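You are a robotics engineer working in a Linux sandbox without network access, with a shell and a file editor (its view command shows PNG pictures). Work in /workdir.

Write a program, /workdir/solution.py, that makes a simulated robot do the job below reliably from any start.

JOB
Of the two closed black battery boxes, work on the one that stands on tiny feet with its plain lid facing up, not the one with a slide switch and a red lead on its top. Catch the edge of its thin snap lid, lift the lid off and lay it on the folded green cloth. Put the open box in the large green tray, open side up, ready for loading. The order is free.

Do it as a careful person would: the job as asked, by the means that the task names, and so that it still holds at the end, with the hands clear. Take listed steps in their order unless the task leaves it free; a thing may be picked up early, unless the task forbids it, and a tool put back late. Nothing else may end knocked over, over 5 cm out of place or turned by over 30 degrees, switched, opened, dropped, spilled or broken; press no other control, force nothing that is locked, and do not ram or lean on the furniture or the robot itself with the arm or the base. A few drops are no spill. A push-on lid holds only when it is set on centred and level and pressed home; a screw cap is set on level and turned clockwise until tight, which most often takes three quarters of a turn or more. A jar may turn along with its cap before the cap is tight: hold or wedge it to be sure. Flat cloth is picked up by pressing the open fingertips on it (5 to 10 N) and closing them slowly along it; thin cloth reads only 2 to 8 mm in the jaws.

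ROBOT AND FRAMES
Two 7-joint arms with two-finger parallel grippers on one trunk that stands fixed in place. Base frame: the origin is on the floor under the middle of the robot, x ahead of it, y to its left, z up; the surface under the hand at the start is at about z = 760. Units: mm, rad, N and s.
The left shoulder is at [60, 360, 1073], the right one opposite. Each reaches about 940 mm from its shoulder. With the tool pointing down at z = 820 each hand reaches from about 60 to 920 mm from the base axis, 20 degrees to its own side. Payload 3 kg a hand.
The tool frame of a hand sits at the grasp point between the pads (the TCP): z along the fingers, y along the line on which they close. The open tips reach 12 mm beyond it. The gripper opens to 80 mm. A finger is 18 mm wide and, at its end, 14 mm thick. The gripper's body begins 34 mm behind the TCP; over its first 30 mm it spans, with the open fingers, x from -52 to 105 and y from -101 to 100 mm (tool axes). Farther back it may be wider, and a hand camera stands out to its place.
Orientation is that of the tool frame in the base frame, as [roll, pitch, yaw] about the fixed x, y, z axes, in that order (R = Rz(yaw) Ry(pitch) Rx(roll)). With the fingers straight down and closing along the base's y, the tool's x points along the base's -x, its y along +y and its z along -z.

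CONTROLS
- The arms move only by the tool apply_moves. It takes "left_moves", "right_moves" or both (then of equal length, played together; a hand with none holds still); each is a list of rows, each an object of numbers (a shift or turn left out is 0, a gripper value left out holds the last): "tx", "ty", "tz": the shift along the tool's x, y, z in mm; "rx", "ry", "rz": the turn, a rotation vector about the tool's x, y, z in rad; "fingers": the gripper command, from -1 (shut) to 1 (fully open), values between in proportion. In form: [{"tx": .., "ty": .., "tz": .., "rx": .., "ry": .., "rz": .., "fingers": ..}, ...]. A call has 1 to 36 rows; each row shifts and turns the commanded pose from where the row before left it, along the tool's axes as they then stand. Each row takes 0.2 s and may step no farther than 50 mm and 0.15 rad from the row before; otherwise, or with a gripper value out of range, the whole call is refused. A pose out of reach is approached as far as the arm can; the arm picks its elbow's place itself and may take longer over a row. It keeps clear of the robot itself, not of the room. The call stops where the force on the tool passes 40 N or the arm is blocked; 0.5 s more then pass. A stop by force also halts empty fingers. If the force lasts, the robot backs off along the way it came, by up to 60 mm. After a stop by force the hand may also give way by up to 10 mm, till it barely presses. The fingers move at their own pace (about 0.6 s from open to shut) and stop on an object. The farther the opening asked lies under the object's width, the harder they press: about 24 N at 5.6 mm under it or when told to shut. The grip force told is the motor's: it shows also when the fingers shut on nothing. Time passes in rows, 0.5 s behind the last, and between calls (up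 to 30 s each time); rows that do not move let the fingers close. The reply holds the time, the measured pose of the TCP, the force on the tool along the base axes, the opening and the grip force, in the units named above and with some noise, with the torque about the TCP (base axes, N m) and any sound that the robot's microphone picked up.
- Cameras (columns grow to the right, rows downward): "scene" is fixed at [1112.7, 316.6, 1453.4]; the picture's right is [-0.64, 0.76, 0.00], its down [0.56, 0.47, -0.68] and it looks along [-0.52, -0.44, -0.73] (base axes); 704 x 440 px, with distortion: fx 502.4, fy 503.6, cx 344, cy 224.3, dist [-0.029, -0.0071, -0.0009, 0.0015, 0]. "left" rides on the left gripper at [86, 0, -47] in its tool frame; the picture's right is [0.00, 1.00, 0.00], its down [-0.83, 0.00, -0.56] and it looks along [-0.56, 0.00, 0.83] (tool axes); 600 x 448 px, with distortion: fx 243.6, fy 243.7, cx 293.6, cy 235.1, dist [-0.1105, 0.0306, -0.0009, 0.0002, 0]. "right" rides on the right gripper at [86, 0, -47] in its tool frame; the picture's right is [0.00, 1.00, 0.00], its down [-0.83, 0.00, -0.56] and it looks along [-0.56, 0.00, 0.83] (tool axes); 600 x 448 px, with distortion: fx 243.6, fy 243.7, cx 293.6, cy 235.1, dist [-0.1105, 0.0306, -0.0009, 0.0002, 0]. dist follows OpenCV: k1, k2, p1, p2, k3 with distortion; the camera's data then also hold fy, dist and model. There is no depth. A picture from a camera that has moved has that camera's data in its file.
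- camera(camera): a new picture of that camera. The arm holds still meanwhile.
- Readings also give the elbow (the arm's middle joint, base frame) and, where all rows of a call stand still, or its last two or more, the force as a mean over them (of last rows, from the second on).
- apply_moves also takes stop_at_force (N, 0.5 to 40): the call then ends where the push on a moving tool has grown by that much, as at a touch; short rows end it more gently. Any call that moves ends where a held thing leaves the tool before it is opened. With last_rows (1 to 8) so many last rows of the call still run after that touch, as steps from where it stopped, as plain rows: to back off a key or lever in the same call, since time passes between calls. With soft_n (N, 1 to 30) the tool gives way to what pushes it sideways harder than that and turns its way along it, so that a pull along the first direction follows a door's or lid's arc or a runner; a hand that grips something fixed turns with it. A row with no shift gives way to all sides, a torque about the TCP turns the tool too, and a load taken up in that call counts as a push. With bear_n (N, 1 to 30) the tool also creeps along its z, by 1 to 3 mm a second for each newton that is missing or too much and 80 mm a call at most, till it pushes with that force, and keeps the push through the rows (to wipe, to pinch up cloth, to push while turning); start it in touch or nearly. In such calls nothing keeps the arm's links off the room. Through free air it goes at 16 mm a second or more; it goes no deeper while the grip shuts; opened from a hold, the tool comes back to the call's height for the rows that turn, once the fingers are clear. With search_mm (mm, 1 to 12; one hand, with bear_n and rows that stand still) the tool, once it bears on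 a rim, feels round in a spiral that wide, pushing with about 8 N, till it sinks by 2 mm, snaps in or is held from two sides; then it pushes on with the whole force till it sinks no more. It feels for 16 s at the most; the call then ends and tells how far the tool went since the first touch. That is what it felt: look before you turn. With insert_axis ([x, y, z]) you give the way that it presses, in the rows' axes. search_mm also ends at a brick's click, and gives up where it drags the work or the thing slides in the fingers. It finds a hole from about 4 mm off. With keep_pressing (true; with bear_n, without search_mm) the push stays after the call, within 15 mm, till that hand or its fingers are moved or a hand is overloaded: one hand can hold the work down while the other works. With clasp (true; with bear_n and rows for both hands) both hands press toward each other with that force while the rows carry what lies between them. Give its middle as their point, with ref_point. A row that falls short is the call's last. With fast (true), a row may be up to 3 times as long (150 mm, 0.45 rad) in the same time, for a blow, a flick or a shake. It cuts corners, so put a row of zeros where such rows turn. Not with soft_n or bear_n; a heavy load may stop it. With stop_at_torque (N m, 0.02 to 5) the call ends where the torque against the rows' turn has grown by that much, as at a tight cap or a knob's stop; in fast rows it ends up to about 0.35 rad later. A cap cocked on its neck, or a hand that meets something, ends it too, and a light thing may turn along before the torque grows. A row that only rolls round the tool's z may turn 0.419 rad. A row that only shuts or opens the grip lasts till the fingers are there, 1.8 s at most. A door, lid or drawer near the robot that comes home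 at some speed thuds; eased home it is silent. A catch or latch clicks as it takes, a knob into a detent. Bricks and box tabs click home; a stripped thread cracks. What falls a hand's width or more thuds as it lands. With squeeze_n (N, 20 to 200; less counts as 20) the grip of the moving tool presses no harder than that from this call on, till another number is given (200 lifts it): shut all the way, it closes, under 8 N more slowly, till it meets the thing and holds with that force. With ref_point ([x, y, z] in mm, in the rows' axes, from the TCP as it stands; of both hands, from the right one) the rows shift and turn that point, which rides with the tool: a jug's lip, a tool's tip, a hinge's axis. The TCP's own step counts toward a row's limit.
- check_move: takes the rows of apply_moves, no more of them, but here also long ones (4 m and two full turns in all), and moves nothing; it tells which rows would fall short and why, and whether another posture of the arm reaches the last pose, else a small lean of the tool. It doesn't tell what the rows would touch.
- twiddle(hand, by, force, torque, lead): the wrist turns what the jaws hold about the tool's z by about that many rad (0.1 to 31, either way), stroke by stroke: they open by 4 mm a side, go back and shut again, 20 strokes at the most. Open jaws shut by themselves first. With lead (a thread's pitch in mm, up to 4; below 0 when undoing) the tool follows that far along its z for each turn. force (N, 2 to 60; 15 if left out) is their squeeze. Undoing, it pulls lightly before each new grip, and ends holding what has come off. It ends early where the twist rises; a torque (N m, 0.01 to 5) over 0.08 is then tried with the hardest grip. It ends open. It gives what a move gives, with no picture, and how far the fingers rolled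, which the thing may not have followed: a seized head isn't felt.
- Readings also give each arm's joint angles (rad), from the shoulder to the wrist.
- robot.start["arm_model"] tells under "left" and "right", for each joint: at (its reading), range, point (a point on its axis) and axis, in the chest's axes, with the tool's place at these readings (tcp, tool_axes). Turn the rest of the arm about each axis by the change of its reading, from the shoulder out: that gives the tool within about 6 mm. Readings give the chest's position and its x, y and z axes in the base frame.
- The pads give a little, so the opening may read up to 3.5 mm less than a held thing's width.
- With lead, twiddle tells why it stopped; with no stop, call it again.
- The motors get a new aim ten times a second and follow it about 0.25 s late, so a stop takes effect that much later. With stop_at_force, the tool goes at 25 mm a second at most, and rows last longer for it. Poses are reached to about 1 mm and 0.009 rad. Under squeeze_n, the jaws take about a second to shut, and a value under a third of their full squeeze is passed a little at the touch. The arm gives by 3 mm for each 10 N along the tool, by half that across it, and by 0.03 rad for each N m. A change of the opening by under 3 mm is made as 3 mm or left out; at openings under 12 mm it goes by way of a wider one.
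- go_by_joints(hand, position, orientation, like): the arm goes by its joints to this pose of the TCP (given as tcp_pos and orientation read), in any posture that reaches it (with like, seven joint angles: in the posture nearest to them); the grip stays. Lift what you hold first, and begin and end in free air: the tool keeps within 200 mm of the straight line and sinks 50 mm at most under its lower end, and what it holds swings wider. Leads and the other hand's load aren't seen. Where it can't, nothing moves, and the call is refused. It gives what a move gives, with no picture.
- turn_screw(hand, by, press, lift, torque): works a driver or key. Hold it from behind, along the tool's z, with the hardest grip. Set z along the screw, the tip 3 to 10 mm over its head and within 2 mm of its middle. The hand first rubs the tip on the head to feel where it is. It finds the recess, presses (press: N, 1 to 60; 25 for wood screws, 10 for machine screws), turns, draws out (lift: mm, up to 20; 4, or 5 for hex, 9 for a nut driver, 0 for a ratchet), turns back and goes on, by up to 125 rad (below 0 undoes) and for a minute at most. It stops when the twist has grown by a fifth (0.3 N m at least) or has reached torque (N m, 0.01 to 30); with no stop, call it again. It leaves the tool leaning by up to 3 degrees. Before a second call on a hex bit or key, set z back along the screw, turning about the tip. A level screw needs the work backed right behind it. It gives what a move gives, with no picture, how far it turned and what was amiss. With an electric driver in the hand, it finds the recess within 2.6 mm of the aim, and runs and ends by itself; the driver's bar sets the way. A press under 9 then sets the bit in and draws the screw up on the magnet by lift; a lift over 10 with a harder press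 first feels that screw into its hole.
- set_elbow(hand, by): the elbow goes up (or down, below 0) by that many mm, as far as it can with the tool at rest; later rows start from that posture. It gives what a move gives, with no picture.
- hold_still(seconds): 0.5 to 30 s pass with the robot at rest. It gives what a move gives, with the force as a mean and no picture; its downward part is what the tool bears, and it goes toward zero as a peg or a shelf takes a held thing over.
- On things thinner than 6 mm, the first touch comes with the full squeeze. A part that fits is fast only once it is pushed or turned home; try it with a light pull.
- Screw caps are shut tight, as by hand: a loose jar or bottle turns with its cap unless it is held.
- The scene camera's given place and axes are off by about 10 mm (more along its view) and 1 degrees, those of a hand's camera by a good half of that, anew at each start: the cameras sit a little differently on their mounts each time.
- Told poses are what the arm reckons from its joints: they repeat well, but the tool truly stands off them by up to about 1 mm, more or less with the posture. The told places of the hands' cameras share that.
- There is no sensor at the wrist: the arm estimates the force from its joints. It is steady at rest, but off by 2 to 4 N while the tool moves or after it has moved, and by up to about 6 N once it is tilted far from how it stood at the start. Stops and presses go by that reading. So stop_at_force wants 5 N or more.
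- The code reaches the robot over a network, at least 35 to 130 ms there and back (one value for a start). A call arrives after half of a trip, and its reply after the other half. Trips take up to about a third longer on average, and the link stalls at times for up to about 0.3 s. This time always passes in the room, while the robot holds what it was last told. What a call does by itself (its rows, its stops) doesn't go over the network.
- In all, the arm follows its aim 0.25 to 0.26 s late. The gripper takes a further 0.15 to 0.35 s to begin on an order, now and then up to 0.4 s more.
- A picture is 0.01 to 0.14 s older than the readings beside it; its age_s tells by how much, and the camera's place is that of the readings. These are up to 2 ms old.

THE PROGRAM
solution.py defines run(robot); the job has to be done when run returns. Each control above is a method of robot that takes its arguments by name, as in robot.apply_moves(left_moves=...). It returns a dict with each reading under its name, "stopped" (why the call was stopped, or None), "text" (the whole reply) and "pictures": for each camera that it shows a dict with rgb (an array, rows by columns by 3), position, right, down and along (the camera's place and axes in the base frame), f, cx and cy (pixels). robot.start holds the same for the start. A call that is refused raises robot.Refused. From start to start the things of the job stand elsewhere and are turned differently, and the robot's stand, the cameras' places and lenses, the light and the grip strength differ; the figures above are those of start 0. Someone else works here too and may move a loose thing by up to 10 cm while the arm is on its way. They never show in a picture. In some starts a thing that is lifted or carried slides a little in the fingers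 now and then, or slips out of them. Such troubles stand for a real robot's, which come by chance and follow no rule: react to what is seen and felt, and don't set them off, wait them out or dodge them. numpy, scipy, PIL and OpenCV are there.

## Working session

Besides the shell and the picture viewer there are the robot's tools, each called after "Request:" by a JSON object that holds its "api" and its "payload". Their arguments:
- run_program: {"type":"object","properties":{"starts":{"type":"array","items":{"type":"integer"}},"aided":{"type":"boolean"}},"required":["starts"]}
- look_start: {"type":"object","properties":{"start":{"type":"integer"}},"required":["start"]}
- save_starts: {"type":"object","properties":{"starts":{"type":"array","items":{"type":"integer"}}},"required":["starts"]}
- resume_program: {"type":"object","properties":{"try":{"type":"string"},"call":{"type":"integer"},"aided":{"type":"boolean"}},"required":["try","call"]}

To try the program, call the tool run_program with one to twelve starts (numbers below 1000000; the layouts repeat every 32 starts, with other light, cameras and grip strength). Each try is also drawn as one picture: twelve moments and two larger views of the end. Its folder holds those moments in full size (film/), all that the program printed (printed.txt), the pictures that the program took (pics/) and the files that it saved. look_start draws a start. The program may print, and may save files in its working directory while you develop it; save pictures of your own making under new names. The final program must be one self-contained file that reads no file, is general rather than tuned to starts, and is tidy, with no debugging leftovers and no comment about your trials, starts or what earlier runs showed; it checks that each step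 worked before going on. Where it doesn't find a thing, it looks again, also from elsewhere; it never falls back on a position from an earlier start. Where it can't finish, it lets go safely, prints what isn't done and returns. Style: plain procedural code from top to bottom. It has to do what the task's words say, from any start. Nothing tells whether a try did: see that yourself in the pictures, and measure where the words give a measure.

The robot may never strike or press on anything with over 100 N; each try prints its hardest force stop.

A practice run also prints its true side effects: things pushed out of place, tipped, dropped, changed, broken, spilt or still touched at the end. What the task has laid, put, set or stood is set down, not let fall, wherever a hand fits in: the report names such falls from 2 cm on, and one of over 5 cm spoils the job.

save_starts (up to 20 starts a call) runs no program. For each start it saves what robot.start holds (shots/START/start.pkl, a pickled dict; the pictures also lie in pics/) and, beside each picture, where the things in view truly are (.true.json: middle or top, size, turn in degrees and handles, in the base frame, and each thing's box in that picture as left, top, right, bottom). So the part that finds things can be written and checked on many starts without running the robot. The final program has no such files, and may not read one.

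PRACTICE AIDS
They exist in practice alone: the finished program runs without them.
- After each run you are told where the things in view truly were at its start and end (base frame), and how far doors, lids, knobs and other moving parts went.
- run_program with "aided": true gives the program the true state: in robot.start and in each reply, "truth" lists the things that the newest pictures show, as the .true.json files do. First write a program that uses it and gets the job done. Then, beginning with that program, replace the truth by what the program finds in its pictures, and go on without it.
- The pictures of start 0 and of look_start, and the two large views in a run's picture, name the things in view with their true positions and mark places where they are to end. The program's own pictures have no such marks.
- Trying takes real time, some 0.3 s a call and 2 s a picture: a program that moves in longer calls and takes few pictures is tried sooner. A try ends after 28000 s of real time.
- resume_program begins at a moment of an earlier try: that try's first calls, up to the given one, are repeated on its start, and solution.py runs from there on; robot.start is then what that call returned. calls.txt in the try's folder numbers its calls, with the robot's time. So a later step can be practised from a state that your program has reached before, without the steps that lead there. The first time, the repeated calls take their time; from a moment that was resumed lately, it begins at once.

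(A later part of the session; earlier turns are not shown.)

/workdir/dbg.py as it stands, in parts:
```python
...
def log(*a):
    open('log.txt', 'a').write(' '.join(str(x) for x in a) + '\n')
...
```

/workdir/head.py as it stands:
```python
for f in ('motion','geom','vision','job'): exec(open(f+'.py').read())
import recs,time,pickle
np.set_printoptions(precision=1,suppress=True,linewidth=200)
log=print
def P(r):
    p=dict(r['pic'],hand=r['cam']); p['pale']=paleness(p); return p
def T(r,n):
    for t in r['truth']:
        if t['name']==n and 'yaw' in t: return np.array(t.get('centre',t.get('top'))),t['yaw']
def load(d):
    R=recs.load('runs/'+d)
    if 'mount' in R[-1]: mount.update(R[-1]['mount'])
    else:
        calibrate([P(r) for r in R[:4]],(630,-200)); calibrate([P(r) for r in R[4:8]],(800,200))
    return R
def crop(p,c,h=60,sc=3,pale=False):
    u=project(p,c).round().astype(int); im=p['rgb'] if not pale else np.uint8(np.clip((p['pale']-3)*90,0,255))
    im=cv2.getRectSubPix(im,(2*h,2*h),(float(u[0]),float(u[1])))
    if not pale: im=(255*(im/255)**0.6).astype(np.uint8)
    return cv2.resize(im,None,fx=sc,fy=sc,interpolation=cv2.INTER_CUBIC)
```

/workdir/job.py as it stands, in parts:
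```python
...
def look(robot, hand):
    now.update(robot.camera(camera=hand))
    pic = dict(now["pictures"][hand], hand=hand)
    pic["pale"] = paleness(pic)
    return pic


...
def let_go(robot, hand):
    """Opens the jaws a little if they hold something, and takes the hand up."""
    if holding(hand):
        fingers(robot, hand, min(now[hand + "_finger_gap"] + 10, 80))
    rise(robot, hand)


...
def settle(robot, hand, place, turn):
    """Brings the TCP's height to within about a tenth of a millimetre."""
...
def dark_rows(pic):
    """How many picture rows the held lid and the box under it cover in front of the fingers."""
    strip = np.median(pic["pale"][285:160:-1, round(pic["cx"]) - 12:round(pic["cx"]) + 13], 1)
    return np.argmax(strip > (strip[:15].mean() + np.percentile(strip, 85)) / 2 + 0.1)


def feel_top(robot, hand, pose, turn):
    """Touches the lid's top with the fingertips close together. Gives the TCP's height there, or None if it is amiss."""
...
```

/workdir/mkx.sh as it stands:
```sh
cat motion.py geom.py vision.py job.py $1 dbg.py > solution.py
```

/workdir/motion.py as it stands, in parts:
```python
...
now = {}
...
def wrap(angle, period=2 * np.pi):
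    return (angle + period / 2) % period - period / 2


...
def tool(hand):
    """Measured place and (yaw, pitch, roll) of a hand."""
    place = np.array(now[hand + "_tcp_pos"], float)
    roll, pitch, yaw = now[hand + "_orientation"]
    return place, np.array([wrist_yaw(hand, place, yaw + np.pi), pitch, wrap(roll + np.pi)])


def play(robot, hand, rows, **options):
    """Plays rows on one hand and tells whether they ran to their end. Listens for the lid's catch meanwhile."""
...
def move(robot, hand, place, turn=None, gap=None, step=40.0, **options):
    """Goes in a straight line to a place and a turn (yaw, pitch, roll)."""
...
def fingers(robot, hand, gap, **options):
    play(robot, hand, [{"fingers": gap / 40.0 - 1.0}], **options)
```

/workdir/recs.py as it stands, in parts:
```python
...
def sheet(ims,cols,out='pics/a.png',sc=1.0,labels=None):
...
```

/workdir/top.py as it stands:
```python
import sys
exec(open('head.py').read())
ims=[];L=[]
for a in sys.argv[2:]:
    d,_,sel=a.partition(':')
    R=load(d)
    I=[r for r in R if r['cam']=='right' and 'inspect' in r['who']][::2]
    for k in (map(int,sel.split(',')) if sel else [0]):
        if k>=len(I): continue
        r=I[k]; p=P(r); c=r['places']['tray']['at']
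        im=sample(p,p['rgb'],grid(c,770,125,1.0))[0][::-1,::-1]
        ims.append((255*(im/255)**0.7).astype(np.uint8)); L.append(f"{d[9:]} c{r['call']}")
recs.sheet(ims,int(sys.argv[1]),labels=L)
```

View /workdir/pics/a.png

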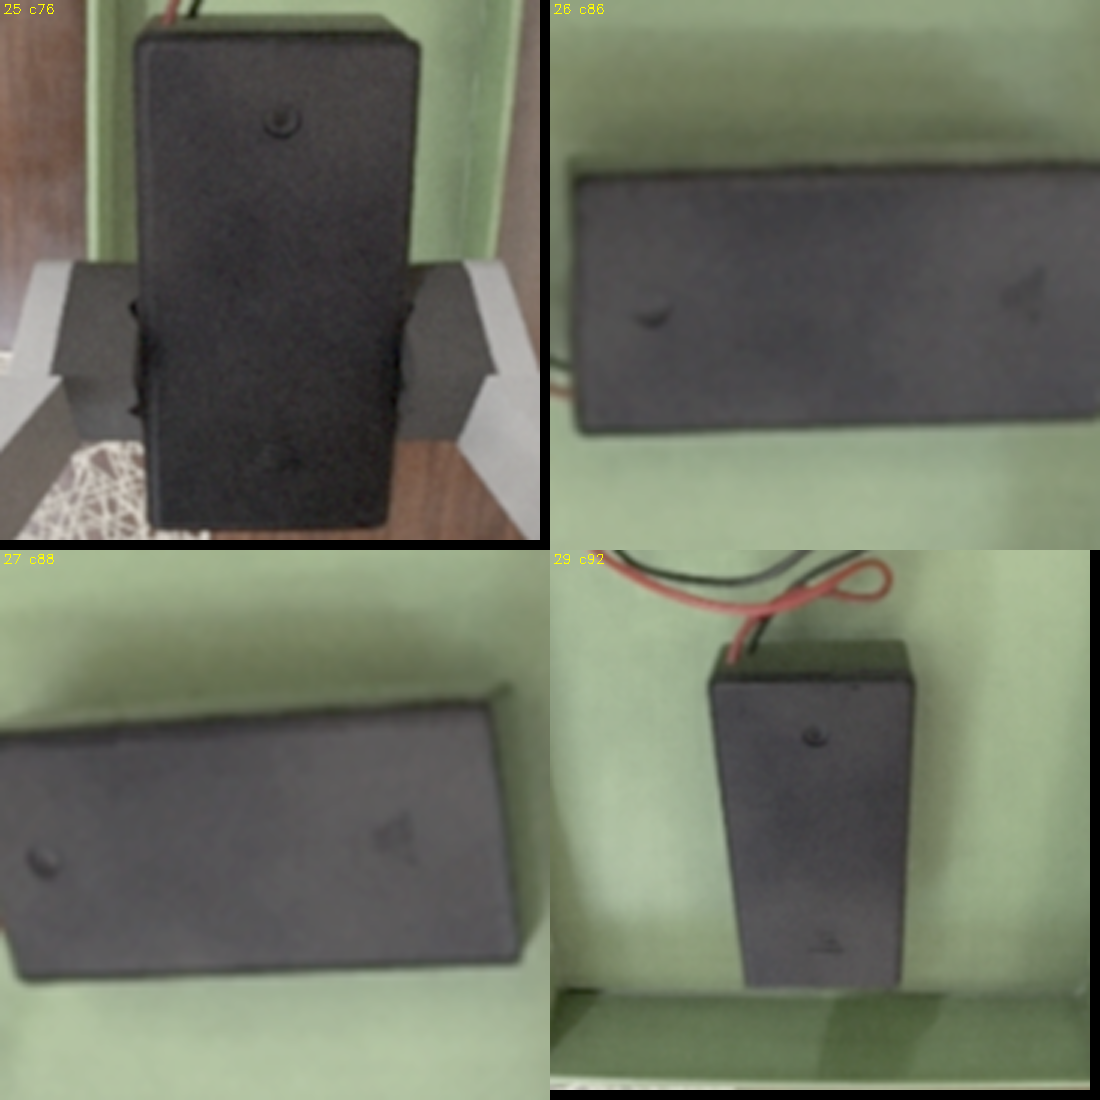

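```bash
cd /workdir
grep -E '^(9[0-9]|10[0-4]) ' runs/025_start45/log.txt | cut -c1-150; grep -E '^(4[4-9]|5[0-9]) ' runs/025_start23/log.txt | cut -c1-150
cat > x5.py <<'E'

def prepare(robot): pass
def work(robot):
    h='right'
    (x,y,z),t=tool(h); turn=(t[0],0)
    move(robot,h,[x,y,z+4],turn)
    fingers(robot,h,44)
    for k in range(2):
        move(robot,h,[x,y,779],turn,step=6,stop_at_force=8)
        move(robot,h,[x,y,768],turn,step=0.6,stop_at_force=5)
        a=tool(h)[0][2]
        play(robot,h,[{}]*8,bear_n=4)
        floor=tool(h)[0][2]
        log('RES floor',a,floor)
    for up in (17.8,17.5,17.2,17.0,16.8,16.6,16.4,16.2,16.0,15.7):
        fingers(robot,h,42)
        settle(robot,h,np.array([x,y,floor+up]),turn)
        z=tool(h)[0][2]
        fingers(robot,h,0,squeeze_n=200)
        log('RES',up,round(z-floor,2),round(tool(h)[0][2]-floor,2),now['right_finger_gap'],now['unsnapped'])
        if now['unsnapped']: break
    look(robot,h)
    move(robot,h,[x,y,z+26],turn,step=3)
    look(robot,h)
    move(robot,h,[x,y,z+1],turn,step=3)
    let_go(robot,h)
E
./mkx.sh x5.py
```

```text
90 PIC 28 r view ('box', [634, -43, 771], -178, 0) ('box lid', [634, -43, 782], -178, 0)
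91 r lift_lid/hover/travel 148.7 [633.5, -42.9, 850.8] [3.14, -0.004, -1.548] [-0.4, -0.5, 1.1] g 41.9 0.0 
92 PIC 29 r lift_lid/hover ('box', [634, -43, 771], -178, 0) ('box lid', [634, -43, 782], -178, 0)
93 r lift_lid/feel_top 150.5 [634.2, -43.8, 803.8] [-3.142, 0.003, -1.541] [-0.5, 1.3, 1.4] g 14.9 0.1 
94 r lift_lid/feel_top 154.7 [634.3, -43.6, 795.5] [-3.142, 0.003, -1.541] [-1.0, -0.8, 2.9] g 14.9 0.0  the force on the tool changed by as much as  
95 r lift_lid/feel_top 156.8 [634.8, -43.1, 795.1] [-3.138, 0.005, -1.541] [-1.3, -1.4, 11.8] g 14.9 0.0 
96 r lift_lid/feel_top 158.9 [634.1, -43.8, 795.4] [3.142, 0.003, -1.541] [-0.4, 0.0, 4.6] g 14.9 0.0 
97 r lift_lid 160.1 [634.1, -44.3, 800.5] [-3.138, -0.005, -1.55] [-1.7, -0.7, 2.1] g 14.9 0.1 
98 r lift_lid/fingers 161.6 [634.1, -44.3, 800.5] [-3.138, -0.005, -1.55] [-1.9, -0.8, 2.0] g 41.9 0.1 
99 r lift_lid/settle 163.2 [634.0, -43.8, 793.8] [3.141, 0.004, -1.55] [-1.2, -0.2, 1.1] g 41.9 0.0 
100 r lift_lid/settle 164.3 [634.1, -43.8, 793.0] [-3.142, 0.004, -1.541] [-1.4, 0.1, 1.7] g 41.9 0.1 
101 r lift_lid/settle 165.4 [633.0, -44.1, 793.9] [-3.142, 0.004, -1.541] [-0.9, -0.6, 0.2] g 41.9 0.1 
102 r lift_lid/settle 166.6 [634.2, -44.4, 792.9] [3.138, -0.003, -1.548] [0.8, -0.1, 1.3] g 41.9 0.2 
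103 r lift_lid/settle 167.7 [634.2, -44.5, 793.0] [3.138, -0.003, -1.548] [0.9, 0.0, 1.3] g 41.9 0.0 
104 r lift_lid/settle 168.9 [633.9, -44.5, 794.0] [3.138, -0.003, -1.548] [0.6, 0.6, 0.9] g 41.9 0.1 
44 PIC 14 r view ('box', [652, -187, 771], -90, 0) ('box lid', [652, -187, 780], -90, 0)
45 r lift_lid/hover/travel 75.1 [652.4, -186.9, 846.9] [3.138, -0.004, 3.142] [-1.0, 0.3, 1.6] g 42.0 0.0 
46 PIC 15 r lift_lid/hover ('box', [652, -187, 771], -90, 0) ('box lid', [652, -187, 780], -90, 0)
47 r lift_lid/feel_top 77.0 [652.5, -187.5, 800.0] [-3.14, 0.004, 3.133] [0.4, 0.7, 0.8] g 15.0 0.0 
48 r lift_lid/feel_top 80.7 [652.4, -187.6, 793.5] [-3.142, 0.004, 3.133] [0.6, -0.8, 2.3] g 15.0 0.1  the force on the tool changed by as much as 
49 r lift_lid/feel_top 82.8 [653.6, -187.2, 793.2] [-3.141, 0.007, 3.133] [0.2, -1.1, 12.6] g 15.0 0.2 
50 r lift_lid/feel_top 85.0 [652.3, -187.3, 793.5] [-3.141, 0.003, 3.133] [0.5, -0.7, 4.2] g 15.0 0.0 
51 r lift_lid 86.2 [652.1, -187.6, 798.1] [-3.141, 0.003, 3.133] [-0.6, -0.4, 0.6] g 15.0 0.2 
52 r lift_lid/fingers 87.5 [652.2, -187.6, 798.1] [3.138, -0.003, 3.133] [-0.5, -0.3, 0.2] g 42.0 0.1 
53 r lift_lid/settle 89.0 [652.1, -187.4, 792.1] [3.141, 0.003, -3.141] [-0.9, 0.2, 0.7] g 42.0 0.0 
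54 r lift_lid/settle 90.2 [652.1, -187.5, 791.0] [3.141, 0.004, 3.133] [-0.7, 0.2, 0.9] g 42.0 0.0 
55 r lift_lid/settle 91.4 [652.1, -187.6, 791.0] [3.141, 0.004, 3.131] [-0.8, 0.1, 0.8] g 42.0 0.1 
56 r lift_lid/settle 92.5 [652.2, -187.5, 792.0] [-3.133, -0.002, 3.14] [-0.6, -0.1, 0.4] g 42.0 0.1 
57 r lift_lid/settle 93.7 [652.4, -188.3, 791.1] [3.142, -0.002, 3.131] [-0.4, -0.1, 0.6] g 42.0 0.0 
58 r lift_lid/settle 94.8 [652.0, -186.6, 790.7] [-3.141, -0.002, 3.14] [-0.6, -0.3, -0.3] g 42.0 0.1 
59 r lift_lid/settle 96.0 [652.2, -188.3, 791.8] [-3.141, -0.002, 3.14] [-1.2, 1.1, -0.5] g 42.0 0.1 
```

Request:
{"api": "resume_program", "payload": {"try": "025_start45", "call": 96, "aided": true}}

```text
start 45: the program ran to its end; ended at 197 s after 24 calls; force stops 0; side effects: none; picture: runs/026_start45/film.png
truly, at the start (base frame, mm): footed battery box middle [864.0, 173.0, 770.0], turned -94.0 degrees; folded cleaning cloth middle [663.0, -333.0, 770.0], turned 63.0 degrees; kit tray top [633.0, -90.0, 763.0], turned -90.0 degrees; kit tray middle [633.0, -90.0, 775.0], turned -90.0 degrees; red jumper wire middle [715.0, 362.0, 762.0]; red jumper wire middle [729.0, 364.0, 762.0]; alkaline battery middle [748.0, 303.0, 768.0], turned 3.0 degrees; purple nine volt battery middle [747.0, 266.0, 769.0], turned -89.0 degrees; alkaline battery middle [748.0, 289.0, 768.0], turned 3.0 degrees; black jumper wire middle [720.0, 403.0, 762.0]; orange jumper wire middle [736.0, 404.0, 762.0]; green jumper wire middle [742.0, 408.0, 762.0]; white jumper wire middle [748.0, 403.0, 762.0]; blue jumper wire middle [755.0, 408.0, 762.0]; red battery lead middle [765.0, 202.0, 771.0]; yellow jumper wire middle [761.0, 398.0, 762.0]
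truly, at the end (base frame, mm): footed battery box middle [633.0, -39.0, 771.0], turned -175.0 degrees; folded cleaning cloth middle [663.0, -333.0, 770.0], turned 63.0 degrees; kit tray top [633.0, -91.0, 763.0], turned -90.0 degrees; propeller middle [558.0, -516.0, 804.0], turned to 0.0 degrees (shut 0.0, open 360.0); motor module middle [550.0, -510.0, 780.0], turned -90.0 degrees; lamp module middle [650.0, -510.0, 775.0], turned -90.0 degrees; red jumper wire middle [715.0, 362.0, 762.0]; red jumper wire middle [729.0, 364.0, 762.0]; black jumper wire middle [720.0, 403.0, 762.0]; alkaline battery middle [748.0, 303.0, 768.0], turned 3.0 degrees; alkaline battery middle [748.0, 289.0, 768.0], turned 3.0 degrees; purple nine volt battery middle [747.0, 266.0, 769.0], turned -89.0 degrees; orange jumper wire middle [736.0, 404.0, 762.0]; green jumper wire middle [742.0, 408.0, 762.0]; white jumper wire middle [748.0, 403.0, 762.0]; blue jumper wire middle [755.0, 408.0, 762.0]
truly, parts that move: red button cap slides from 0 (shut) to 0 (open) mm: -0 at the start, -0 to -0 on the way, -0 at the end; green button cap slides from 0 (shut) to 0 (open) mm: -0 at the start, -0 to -0 on the way, -0 at the end; blue button cap slides from 0 (shut) to 0 (open) mm: -0 at the start, -0 to -0 on the way, -0 at the end; white button cap slides from 0 (shut) to 0 (open) mm: -0 at the start, -0 to -0 on the way, -0 at the end; propeller turns from 0 (shut) to 360 (open) degrees: 0 at the start, 0 to 0 on the way, 0 at the end; yellow button cap slides from 0 (shut) to 0 (open) mm: -0 at the start, -0 to -0 on the way, -0 at the end
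Done: the open box stands in the tray and its lid lies on the cloth.
```

Request:
{"api": "resume_program", "payload": {"try": "025_start23", "call": 50, "aided": true}}

```text
start 23: the program ran to its end; ended at 155 s after 50 calls; force stops 0; side effects: none; picture: runs/027_start23/film.png
truly, at the start (base frame, mm): footed battery box middle [864.0, 123.0, 770.0], turned -94.0 degrees; folded cleaning cloth middle [702.0, -411.0, 770.0], turned -90.0 degrees; kit tray top [695.0, -176.0, 762.0], turned 19.0 degrees; red jumper wire middle [715.0, 312.0, 762.0]; alkaline battery middle [748.0, 253.0, 768.0], turned 3.0 degrees; red jumper wire middle [729.0, 314.0, 762.0]; alkaline battery middle [748.0, 239.0, 768.0], turned 3.0 degrees; purple nine volt battery middle [747.0, 216.0, 769.0], turned -89.0 degrees; black jumper wire middle [720.0, 353.0, 762.0]; orange jumper wire middle [736.0, 354.0, 762.0]; green jumper wire middle [742.0, 358.0, 762.0]; white jumper wire middle [748.0, 353.0, 762.0]; blue jumper wire middle [755.0, 358.0, 762.0]; yellow jumper wire middle [761.0, 348.0, 762.0]; microphone board middle [797.0, 250.0, 766.0], turned -90.0 degrees; red battery lead middle [765.0, 152.0, 771.0]
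truly, at the end (base frame, mm): footed battery box middle [648.0, -188.0, 771.0], turned -92.0 degrees; folded cleaning cloth middle [702.0, -411.0, 770.0], turned -90.0 degrees; kit tray top [696.0, -177.0, 762.0], turned 19.0 degrees; propeller middle [558.0, -566.0, 804.0], turned to 0.0 degrees (shut 0.0, open 360.0); motor module middle [550.0, -560.0, 780.0], turned -90.0 degrees; lamp module middle [650.0, -560.0, 775.0], turned -90.0 degrees; red jumper wire middle [715.0, 312.0, 762.0]; black jumper wire middle [720.0, 353.0, 762.0]; red jumper wire middle [729.0, 314.0, 762.0]; orange jumper wire middle [736.0, 354.0, 762.0]; green jumper wire middle [742.0, 358.0, 762.0]; white jumper wire middle [748.0, 353.0, 762.0]; alkaline battery middle [748.0, 253.0, 768.0], turned 3.0 degrees; blue jumper wire middle [755.0, 358.0, 762.0]; alkaline battery middle [748.0, 239.0, 768.0], turned 3.0 degrees; yellow jumper wire middle [761.0, 348.0, 762.0]
truly, parts that move: propeller turns from 0 (shut) to 360 (open) degrees: 0 at the start, 0 to 0 on the way, 0 at the end; yellow button cap slides from 0 (shut) to 0 (open) mm: -0 at the start, -0 to -0 on the way, -0 at the end; red button cap slides from 0 (shut) to 0 (open) mm: -0 at the start, -0 to -0 on the way, -0 at the end; green button cap slides from 0 (shut) to 0 (open) mm: -0 at the start, -0 to -0 on the way, -0 at the end; blue button cap slides from 0 (shut) to 0 (open) mm: -0 at the start, -0 to -0 on the way, -0 at the end; white button cap slides from 0 (shut) to 0 (open) mm: -0 at the start, -0 to -0 on the way, -0 at the end
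Done: the open box stands in the tray and its lid lies on the cloth.
```

```bash
cd /workdir && ls runs | tail -2; for d in $(ls runs | tail -2); do grep -E 'RES|heard|PIC' runs/$d/log.txt | cut -c1-140; grep -c settle runs/$d/log.txt; done
```

```text
026_start45
027_start23
RES floor 775.2 775.2
RES floor 775.5 775.4
16 r fingers 184.2 [634.0, -43.6, 793.3] [3.141, -0.004, -1.541] [1.7, -0.4, 0.5] g 31.9 35.1  heard: pop
RES 17.8 17.8 17.9 31.9 True
17 PIC 0 r look ('box', [634, -38, 771], -178, 0) ('box lid', [634, -39, 783], -179, 2)
19 PIC 1 r look ('box', [634, -38, 771], -178, 0) ('box lid', [634, -39, 808], -179, 2)
6
RES floor 774.3 774.3
RES floor 774.4 774.4
RES 17.8 17.9 18.0 31.8 False
RES 17.5 17.0 17.8 31.8 False
RES 17.2 17.1 17.1 31.8 False
RES 17.0 17.0 17.0 31.8 False
42 r fingers 142.9 [652.1, -187.3, 792.3] [3.138, -0.003, 3.138] [-0.6, -0.2, 2.0] g 31.8 33.5  heard: pop
RES 16.8 16.9 17.9 31.8 True
43 PIC 0 r look ('box', [648, -188, 771], -93, 0) ('box lid', [648, -187, 781], -90, 0)
45 PIC 1 r look ('box', [648, -188, 771], -93, 0) ('box lid', [648, -188, 806], -91, 0)
24
```

```bash
cd /workdir && grep -E '^(4[5-9]|5[0-9]|[6-8][0-9]) |pinch|lift ' runs/025_start30/log.txt | grep -v settle | cut -c1-150 | sed -n 1,30p
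cat > x5.py <<'E'

def prepare(robot): pass
def work(robot):
    h='right'
    (x,y,z),t=tool(h); turn=(t[0],0)
    rng=np.random.default_rng(int(x))
    touch=None
    for depth in rng.permutation(np.tile(np.arange(1.5,4.0,0.2),3)):
        if touch is None:
            move(robot,h,[x,y,812],turn)
            r=robot.camera(camera='right')
            tr={t['name']:t for t in r['truth'] if 'footed battery box' in t['name'] and 'centre' in t}
            c=tr['footed battery box lid']['centre']; x,y=c[:2]
            turn=(turn[0]+wrap(np.radians(tr['footed battery box lid']['yaw']+90)-turn[0],np.pi),0)
            touch=feel_top(robot,h,np.array([x,y,c[2]+1.0]),turn)
            log('RES touch',touch,now['unsnapped'],c,tr['footed battery box']['centre'])
            if touch is None: return
            if now['unsnapped']:
                play(robot,h,[{}]*8,bear_n=20); play(robot,h,[{}]*8,bear_n=4); touch=tool(h)[0][2]
                log('RES again',touch,now['unsnapped'])
                if now['unsnapped']: return
            move(robot,h,[x,y,touch+6],turn)
        fingers(robot,h,42)
        settle(robot,h,np.array([x,y,touch-depth]),turn)
        z=tool(h)[0][2]
        fingers(robot,h,0,squeeze_n=200)
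        log('RES',round(touch-z,2),round(touch-tool(h)[0][2],2),now['right_finger_gap'],'POP' if now['unsnapped'] else '')
        if now['unsnapped']:
            fingers(robot,h,42); touch=None
    let_go(robot,h)
E
./mkx.sh x5.py
```

```text
45 r lift_lid/hover/travel 75.7 [634.6, -145.9, 851.1] [3.14, -0.002, -1.615] [-0.5, -1.0, 1.1] g 42.0 0.1 
46 PIC 15 r lift_lid/hover ('box', [634, -147, 773], 178, 3) ('box lid', [634, -147, 783], 178, 3)
47 r lift_lid/feel_top 77.5 [633.6, -146.4, 802.4] [3.14, -0.002, -1.615] [0.9, -0.4, 0.3] g 15.0 0.0 
48 r lift_lid/feel_top 81.8 [634.2, -145.8, 796.0] [3.14, -0.002, -1.615] [0.9, 0.5, 0.8] g 15.0 0.1  the force on the tool changed by as much as 
49 r lift_lid/feel_top 83.9 [634.7, -145.5, 795.3] [-3.138, -0.003, -1.613] [0.1, 0.1, 11.6] g 15.0 0.1 
50 r lift_lid/feel_top 86.1 [634.2, -145.5, 795.6] [3.141, -0.002, -1.614] [1.1, 0.6, 3.9] g 15.0 0.2 
51 r lift_lid 87.2 [632.7, -145.7, 800.1] [3.14, -0.002, -1.614] [0.4, -1.4, -0.9] g 15.0 0.1 
52 r lift_lid/fingers 88.4 [632.8, -146.0, 800.1] [-3.138, 0.0, -1.607] [0.1, -1.0, 0.6] g 42.0 0.0 
64 r lift_lid/fingers 103.0 [633.5, -145.6, 793.3] [-3.14, 0.0, -1.61] [1.0, -1.7, -0.1] g 32.1 27.6 
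  pinch 795.6 2.1 2.3 2.3 32.1 False
65 PIC 16 r lift_lid ('box', [634, -147, 773], 178, 3) ('box lid', [634, -146, 783], 178, 3)
66 r lift_lid 104.9 [633.3, -145.4, 802.7] [-3.14, 0.0, -1.61] [0.0, -1.4, -0.3] g 32.1 27.8 
67 PIC 17 r lift_lid ('box', [634, -147, 783], 178, 3) ('box lid', [634, -146, 792], 178, 3)
  lift 9 39 4 32.1
68 r lift_lid 107.1 [633.4, -146.0, 819.6] [-3.14, 0.0, -1.62] [0.8, 0.4, -0.9] g 32.1 27.9 
69 PIC 18 r lift_lid ('box', [634, -147, 799], 177, 3) ('box lid', [634, -147, 809], 177, 3)
  lift 26 39 -3 32.1
70 r lift_lid 110.8 [633.0, -146.6, 793.4] [3.135, -0.002, -1.611] [-0.3, 0.6, -0.7] g 32.1 28.2 
71 r lift_lid/fingers 111.7 [633.0, -146.7, 793.4] [3.133, 0.007, -1.611] [-0.3, 0.1, -0.6] g 42.2 0.0 
83 r lift_lid/fingers 126.0 [633.7, -145.6, 794.7] [3.14, -0.002, -1.61] [-0.1, -1.0, 1.9] g 31.9 28.3  heard: pop
  pinch 795.6 1.9 1.4 0.9 31.9 True
84 PIC 19 r lift_lid ('box', [634, -147, 773], 178, 3) ('box lid', [634, -147, 784], 177, 3)
85 r lift_lid 127.6 [633.1, -146.3, 802.0] [3.138, -0.002, -1.61] [-0.7, -1.1, -1.0] g 31.9 27.8 
86 PIC 20 r lift_lid ('box', [636, -148, 774], 178, 9) ('box lid', [634, -147, 791], 177, 3)
  lift 9 46 8 31.9
87 r lift_lid 129.8 [632.8, -145.8, 819.5] [-3.135, 0.002, -1.62] [0.3, -0.8, -2.0] g 31.9 28.5 
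88 PIC 21 r lift_lid ('box', [636, -148, 774], 178, 9) ('box lid', [633, -147, 809], 177, 3)
  lift 26 46 36 31.9
89 r lay_lid/carry 133.1 [659.4, -415.7, 819.4] [-3.135, 0.002, -1.62] [0.7, 0.3, -1.1] g 31.9 27.8 
```

Request:
{"api": "resume_program", "payload": {"try": "025_start45", "call": 96, "aided": true}}

```text
start 45: the program ran to its end; ended at 702 s after 392 calls; force stops 0; side effects: none; picture: runs/028_start45/film.png
truly, at the start (base frame, mm): footed battery box middle [864.0, 173.0, 770.0], turned -94.0 degrees; folded cleaning cloth middle [663.0, -333.0, 770.0], turned 63.0 degrees; kit tray top [633.0, -90.0, 763.0], turned -90.0 degrees; kit tray middle [633.0, -90.0, 775.0], turned -90.0 degrees; red jumper wire middle [715.0, 362.0, 762.0]; red jumper wire middle [729.0, 364.0, 762.0]; alkaline battery middle [748.0, 303.0, 768.0], turned 3.0 degrees; purple nine volt battery middle [747.0, 266.0, 769.0], turned -89.0 degrees; alkaline battery middle [748.0, 289.0, 768.0], turned 3.0 degrees; black jumper wire middle [720.0, 403.0, 762.0]; orange jumper wire middle [736.0, 404.0, 762.0]; green jumper wire middle [742.0, 408.0, 762.0]; white jumper wire middle [748.0, 403.0, 762.0]; blue jumper wire middle [755.0, 408.0, 762.0]; red battery lead middle [765.0, 202.0, 771.0]; yellow jumper wire middle [761.0, 398.0, 762.0]
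truly, at the end (base frame, mm): footed battery box middle [633.0, -40.0, 770.0], turned -175.0 degrees; folded cleaning cloth middle [663.0, -333.0, 770.0], turned 63.0 degrees; kit tray top [638.0, -86.0, 763.0], turned -86.0 degrees; propeller middle [558.0, -516.0, 804.0], turned to 0.0 degrees (shut 0.0, open 360.0); motor module middle [550.0, -510.0, 780.0], turned -90.0 degrees; lamp module middle [650.0, -510.0, 775.0], turned -90.0 degrees; red jumper pin middle [717.0, 301.0, 763.0], turned -79.0 degrees; red jumper wire middle [715.0, 362.0, 762.0]; red jumper pin middle [701.0, 422.0, 763.0], turned 105.0 degrees; black jumper pin middle [730.0, 361.0, 763.0], turned -72.0 degrees; red jumper wire middle [730.0, 364.0, 762.0]; black jumper wire middle [720.0, 403.0, 762.0]; orange jumper pin middle [738.0, 356.0, 763.0], turned -90.0 degrees; alkaline battery middle [748.0, 304.0, 768.0], turned 3.0 degrees; green jumper pin middle [742.0, 362.0, 763.0], turned -81.0 degrees; alkaline battery middle [749.0, 289.0, 768.0], turned 3.0 degrees
truly, parts that move: propeller turns from 0 (shut) to 360 (open) degrees: 0 at the start, 0 to 0 on the way, 0 at the end
Done: the open box stands in the tray and its lid lies on the cloth.
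```

```bash
cd /workdir && for d in $(ls runs | tail -1); do grep -E 'RES' runs/$d/log.txt | cut -c5-140 | tr '\n' '|' | sed 's/touch/\ntouch/g'; done
```

```text
touch 795.4 False [634.0, -43.0, 782.0] [634.0, -44.0, 771.0]|2.6 2.6 31.9 |2.4 2.3 31.9 |3.1 2.9 31.9 POP|
touch 795.0 True [634.0, -43.0, 782.0] [634.0, -43.0, 771.0]|again 794.3 False|1.9 2.0 31.9 POP|
touch 793.9 True [634.0, -43.0, 781.0] [634.0, -43.0, 770.0]|again 793.4 False|2.5 1.1 31.9 POP|
touch 794.7 True [634.0, -43.0, 781.0] [634.0, -43.0, 770.0]|again 793.5 False|3.8 3.9 32.2 |3.0 3.0 32.2 POP|
touch 793.4 False [634.0, -43.0, 780.0] [634.0, -43.0, 770.0]|1.6 1.7 31.9 |3.6 3.6 32.2 POP|
touch 793.3 False [634.0, -43.0, 780.0] [634.0, -42.0, 770.0]|1.6 1.5 31.9 |3.9 4.1 32.2 |2.7 2.8 32.2 |1.6 1.7 31.9 |3.2 3.4 32.2 |2.6 2.7 32.2 |1.7 1.7 31.9 POP|
touch 793.2 False [634.0, -44.0, 780.0] [634.0, -43.0, 770.0]|3.5 3.4 32.2 POP|
touch 793.0 False [634.0, -44.0, 780.0] [634.0, -43.0, 770.0]|2.5 2.4 32.2 POP|
touch 793.0 False [634.0, -44.0, 780.0] [634.0, -43.0, 770.0]|2.5 2.6 32.2 |2.3 2.2 32.2 |3.6 3.7 32.2 |3.4 3.5 32.2 |3.2 3.3 32.2 |1.6 0.7 31.9 POP|
touch 794.3 True [634.0, -43.0, 781.0] [634.0, -43.0, 770.0]|again 793.3 False|3.7 3.8 32.2 |3.7 3.9 32.2 |2.9 2.9 32.2 |1.8 0.9 31.9 POP|
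touch 794.2 False [634.0, -43.0, 781.0] [634.0, -42.0, 770.0]|1.6 1.5 31.9 |3.0 2.7 31.9 POP|
touch 794.4 True [634.0, -42.0, 781.0] [634.0, -42.0, 770.0]|again 793.3 False|1.8 1.7 31.9 |3.5 3.6 32.2 |3.3 4.2 32.2 |2.0 0.8 31.9 POP|
touch 794.1 True [634.0, -42.0, 781.0] [634.0, -41.0, 770.0]|again 793.4 False|2.1 2.0 31.9 POP|
touch 792.9 True [634.0, -41.0, 780.0] [636.0, -39.0, 770.0]|again 792.7 False|2.4 2.1 32.2 POP|
touch 794.4 True [634.0, -40.0, 781.0] [634.0, -40.0, 770.0]|again 793.2 False|3.0 3.0 32.2 |3.2 3.3 32.2 |2.0 1.5 31.9 |
```

```bash
cd /workdir
cat > /tmp/a.py <<'E'
exec(open('head.py').read())
import glob
def dark2(pic):
    c=round(pic["cx"])
    strip=np.median(cv2.medianBlur(np.uint8(np.clip(pic["pale"]*35,0,255)),15)[285:140:-1,c-25:c+26],1)/35
    return np.argmax(strip > (strip[:15].mean() + np.percentile(strip, 85)) / 2 + 0.1)
ims=[];L=[]
for d in sorted(glob.glob('runs/01[3-4]_*')+glob.glob('runs/02[4-5]_*')):
    R=recs.load(d)
    base=None;out=[]
    for i,r in enumerate(R):
        if r['who'].endswith('lift_lid') :
            z=r['read']['right_tcp_pos'][2]; p=P(r)
            if z<796: base=(dark_rows(p),dark2(p),z)
            elif z>812 and base:
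                b=T(r,'footed battery box'); 
                out.append((int(b[0][2]) if b else None,dark_rows(p)-base[0],dark2(p)-base[1]))
                if b and b[0][2]<778:
                    ims.append((255*(p['rgb'][130:330,190:400]/255)**0.7).astype(np.uint8)); L.append(f"{d[5:]} {dark2(p)}")
    if out: print(d[5:],[tuple(map(lambda v: None if v is None else int(v),o)) for o in out])
recs.sheet(ims[:18],6,labels=L)
E
python3 /tmp/a.py
```

```text
Traceback (most recent call last):
  File "/tmp/a.py", line 13, in <module>
    z=r['read']['right_tcp_pos'][2]; p=P(r)
      ~~~~~~~~~^^^^^^^^^^^^^^^^^
KeyError: 'right_tcp_pos'
```

View /workdir/pics/a.png

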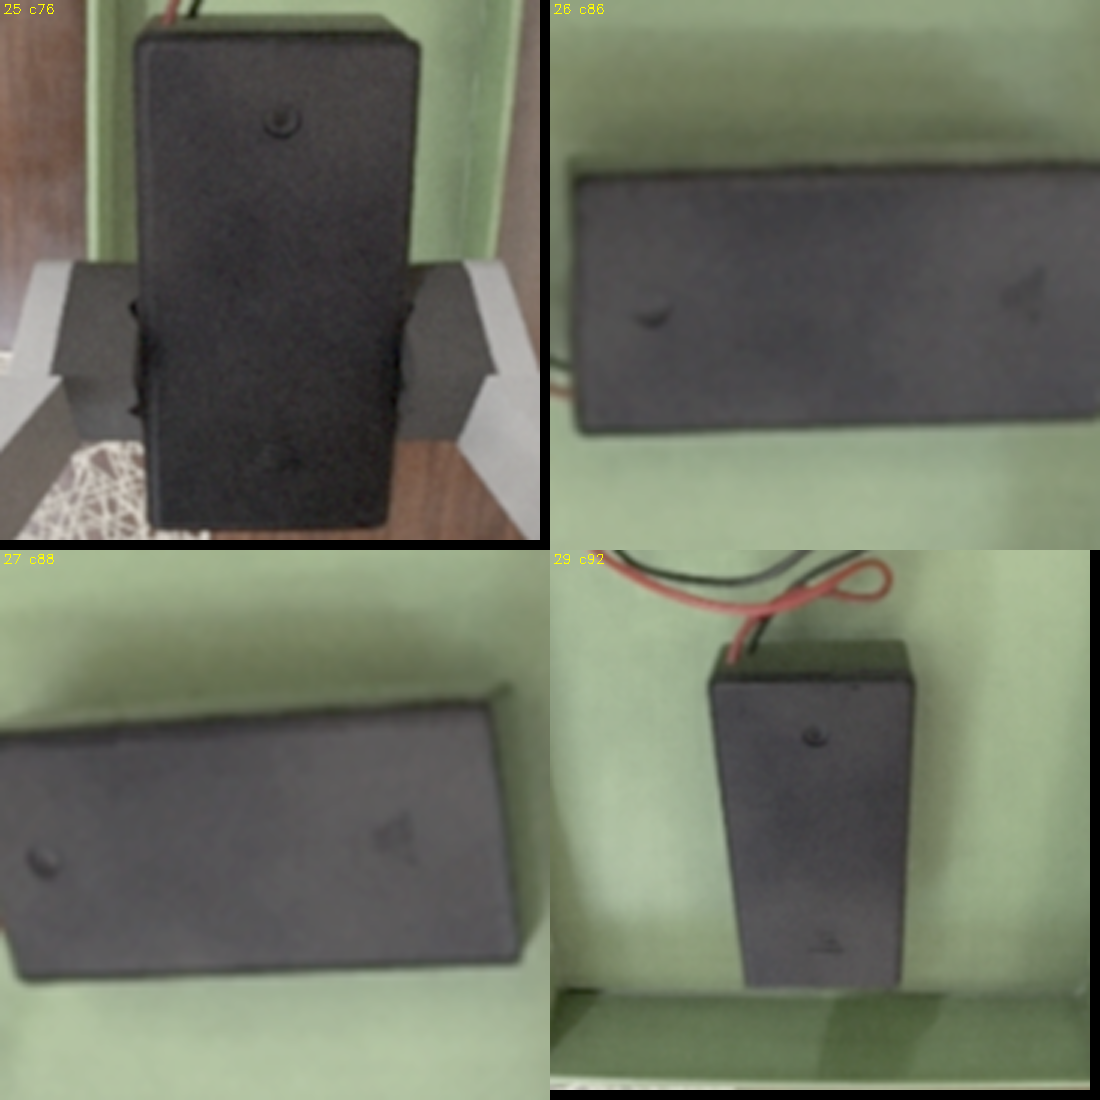

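```bash
cd /workdir && sed -i "s/z=r\['read'\]\['right_tcp_pos'\]\[2\]/z=r['pic']['position'][2]-47/" /tmp/a.py && python3 /tmp/a.py && python3 -c "
import recs
r=recs.load('runs/025_start21')[20]; print(r['read'])"
```

```text
013_start7 [(771, 30, 30)]
013_start8 [(771, 33, 33)]
014_start10 [(771, 30, 30)]
014_start12 [(771, 34, 34)]
014_start13 [(771, 33, 32)]
014_start14 [(771, 31, 31)]
014_start15 [(771, 30, 30)]
014_start17 [(771, 30, 30)]
014_start20 [(771, 23, 24)]
014_start9 [(771, 28, 29)]
024_start13 [(771, 33, 33), (771, 30, 30), (771, 32, 32), (771, 30, 29)]
024_start17 [(771, 28, 28)]
024_start20 [(771, 28, 29)]
024_start25 [(772, 31, 31)]
025_start21 [(771, 26, 26)]
025_start23 [(771, 31, 31)]
025_start29 [(771, 28, 28)]
025_start30 [(799, -3, -3), (774, 36, 40)]
025_start45 [(797, 0, 1), (798, 5, 1)]
025_start52 [(771, 33, 32)]
{'stopped': None, 'taken': ''}
```

```bash
cd /workdir && python3 top.py 4 025_start21 025_start29 025_start30:0,1,3 025_start45 025_start52 025_start23; grep -E 'PIC.*(carry|inspect)' runs/025_start30/log.txt | cut -c1-150
```

```text
19 PIC 8 l seek_box/sightings/inspect ('box', [864, 73, 770], -94, 0) ('box lid', [864, 73, 779], -94, 0)
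21 PIC 9 l seek_box/sightings/inspect ('box', [864, 73, 770], -94, 0) ('box lid', [864, 73, 779], -94, 0)
31 PIC 11 l move_box/stand_in_tray/carry ('box', [656, -215, 922], 179, 0) ('box lid', [656, -215, 932], 179, 0)
40 PIC 12 r seek_box/sightings/inspect ('box', [634, -147, 773], 178, 3) ('box lid', [634, -147, 783], 178, 3)
42 PIC 13 r seek_box/sightings/inspect ('box', [634, -147, 773], 178, 3) ('box lid', [634, -147, 783], 178, 3)
90 PIC 22 r lay_lid/carry ('box', [636, -148, 774], 178, 9) ('box lid', [660, -417, 809], 177, 3)
96 PIC 23 r seek_box/sightings/inspect ('box', [636, -148, 774], 178, 9) ('box lid', [660, -417, 781], 177, 0)
98 PIC 24 r seek_box/sightings/inspect ('box', [636, -148, 774], 178, 9)
102 PIC 26 r seek_lid/sightings/inspect ('box', [636, -148, 774], 178, 9) ('box lid', [660, -417, 781], 177, 0)
104 PIC 27 r seek_lid/sightings/inspect ('box', [636, -148, 774], 178, 9) ('box lid', [660, -417, 781], 177, 0)
115 PIC 30 r move_box/stand_in_tray/carry ('box', [658, -227, 923], 166, 10) ('box lid', [660, -417, 781], 177, 0)
123 PIC 31 r seek_box/sightings/inspect ('box', [636, -149, 771], 166, 0) ('box lid', [660, -417, 781], 177, 0)
125 PIC 32 r seek_box/sightings/inspect ('box', [636, -149, 771], 166, 0)
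129 PIC 34 r seek_lid/sightings/inspect ('box', [636, -149, 771], 166, 0) ('box lid', [660, -417, 781], 177, 0)
131 PIC 35 r seek_lid/sightings/inspect ('box', [636, -149, 771], 166, 0) ('box lid', [660, -417, 781], 177, 0)
```

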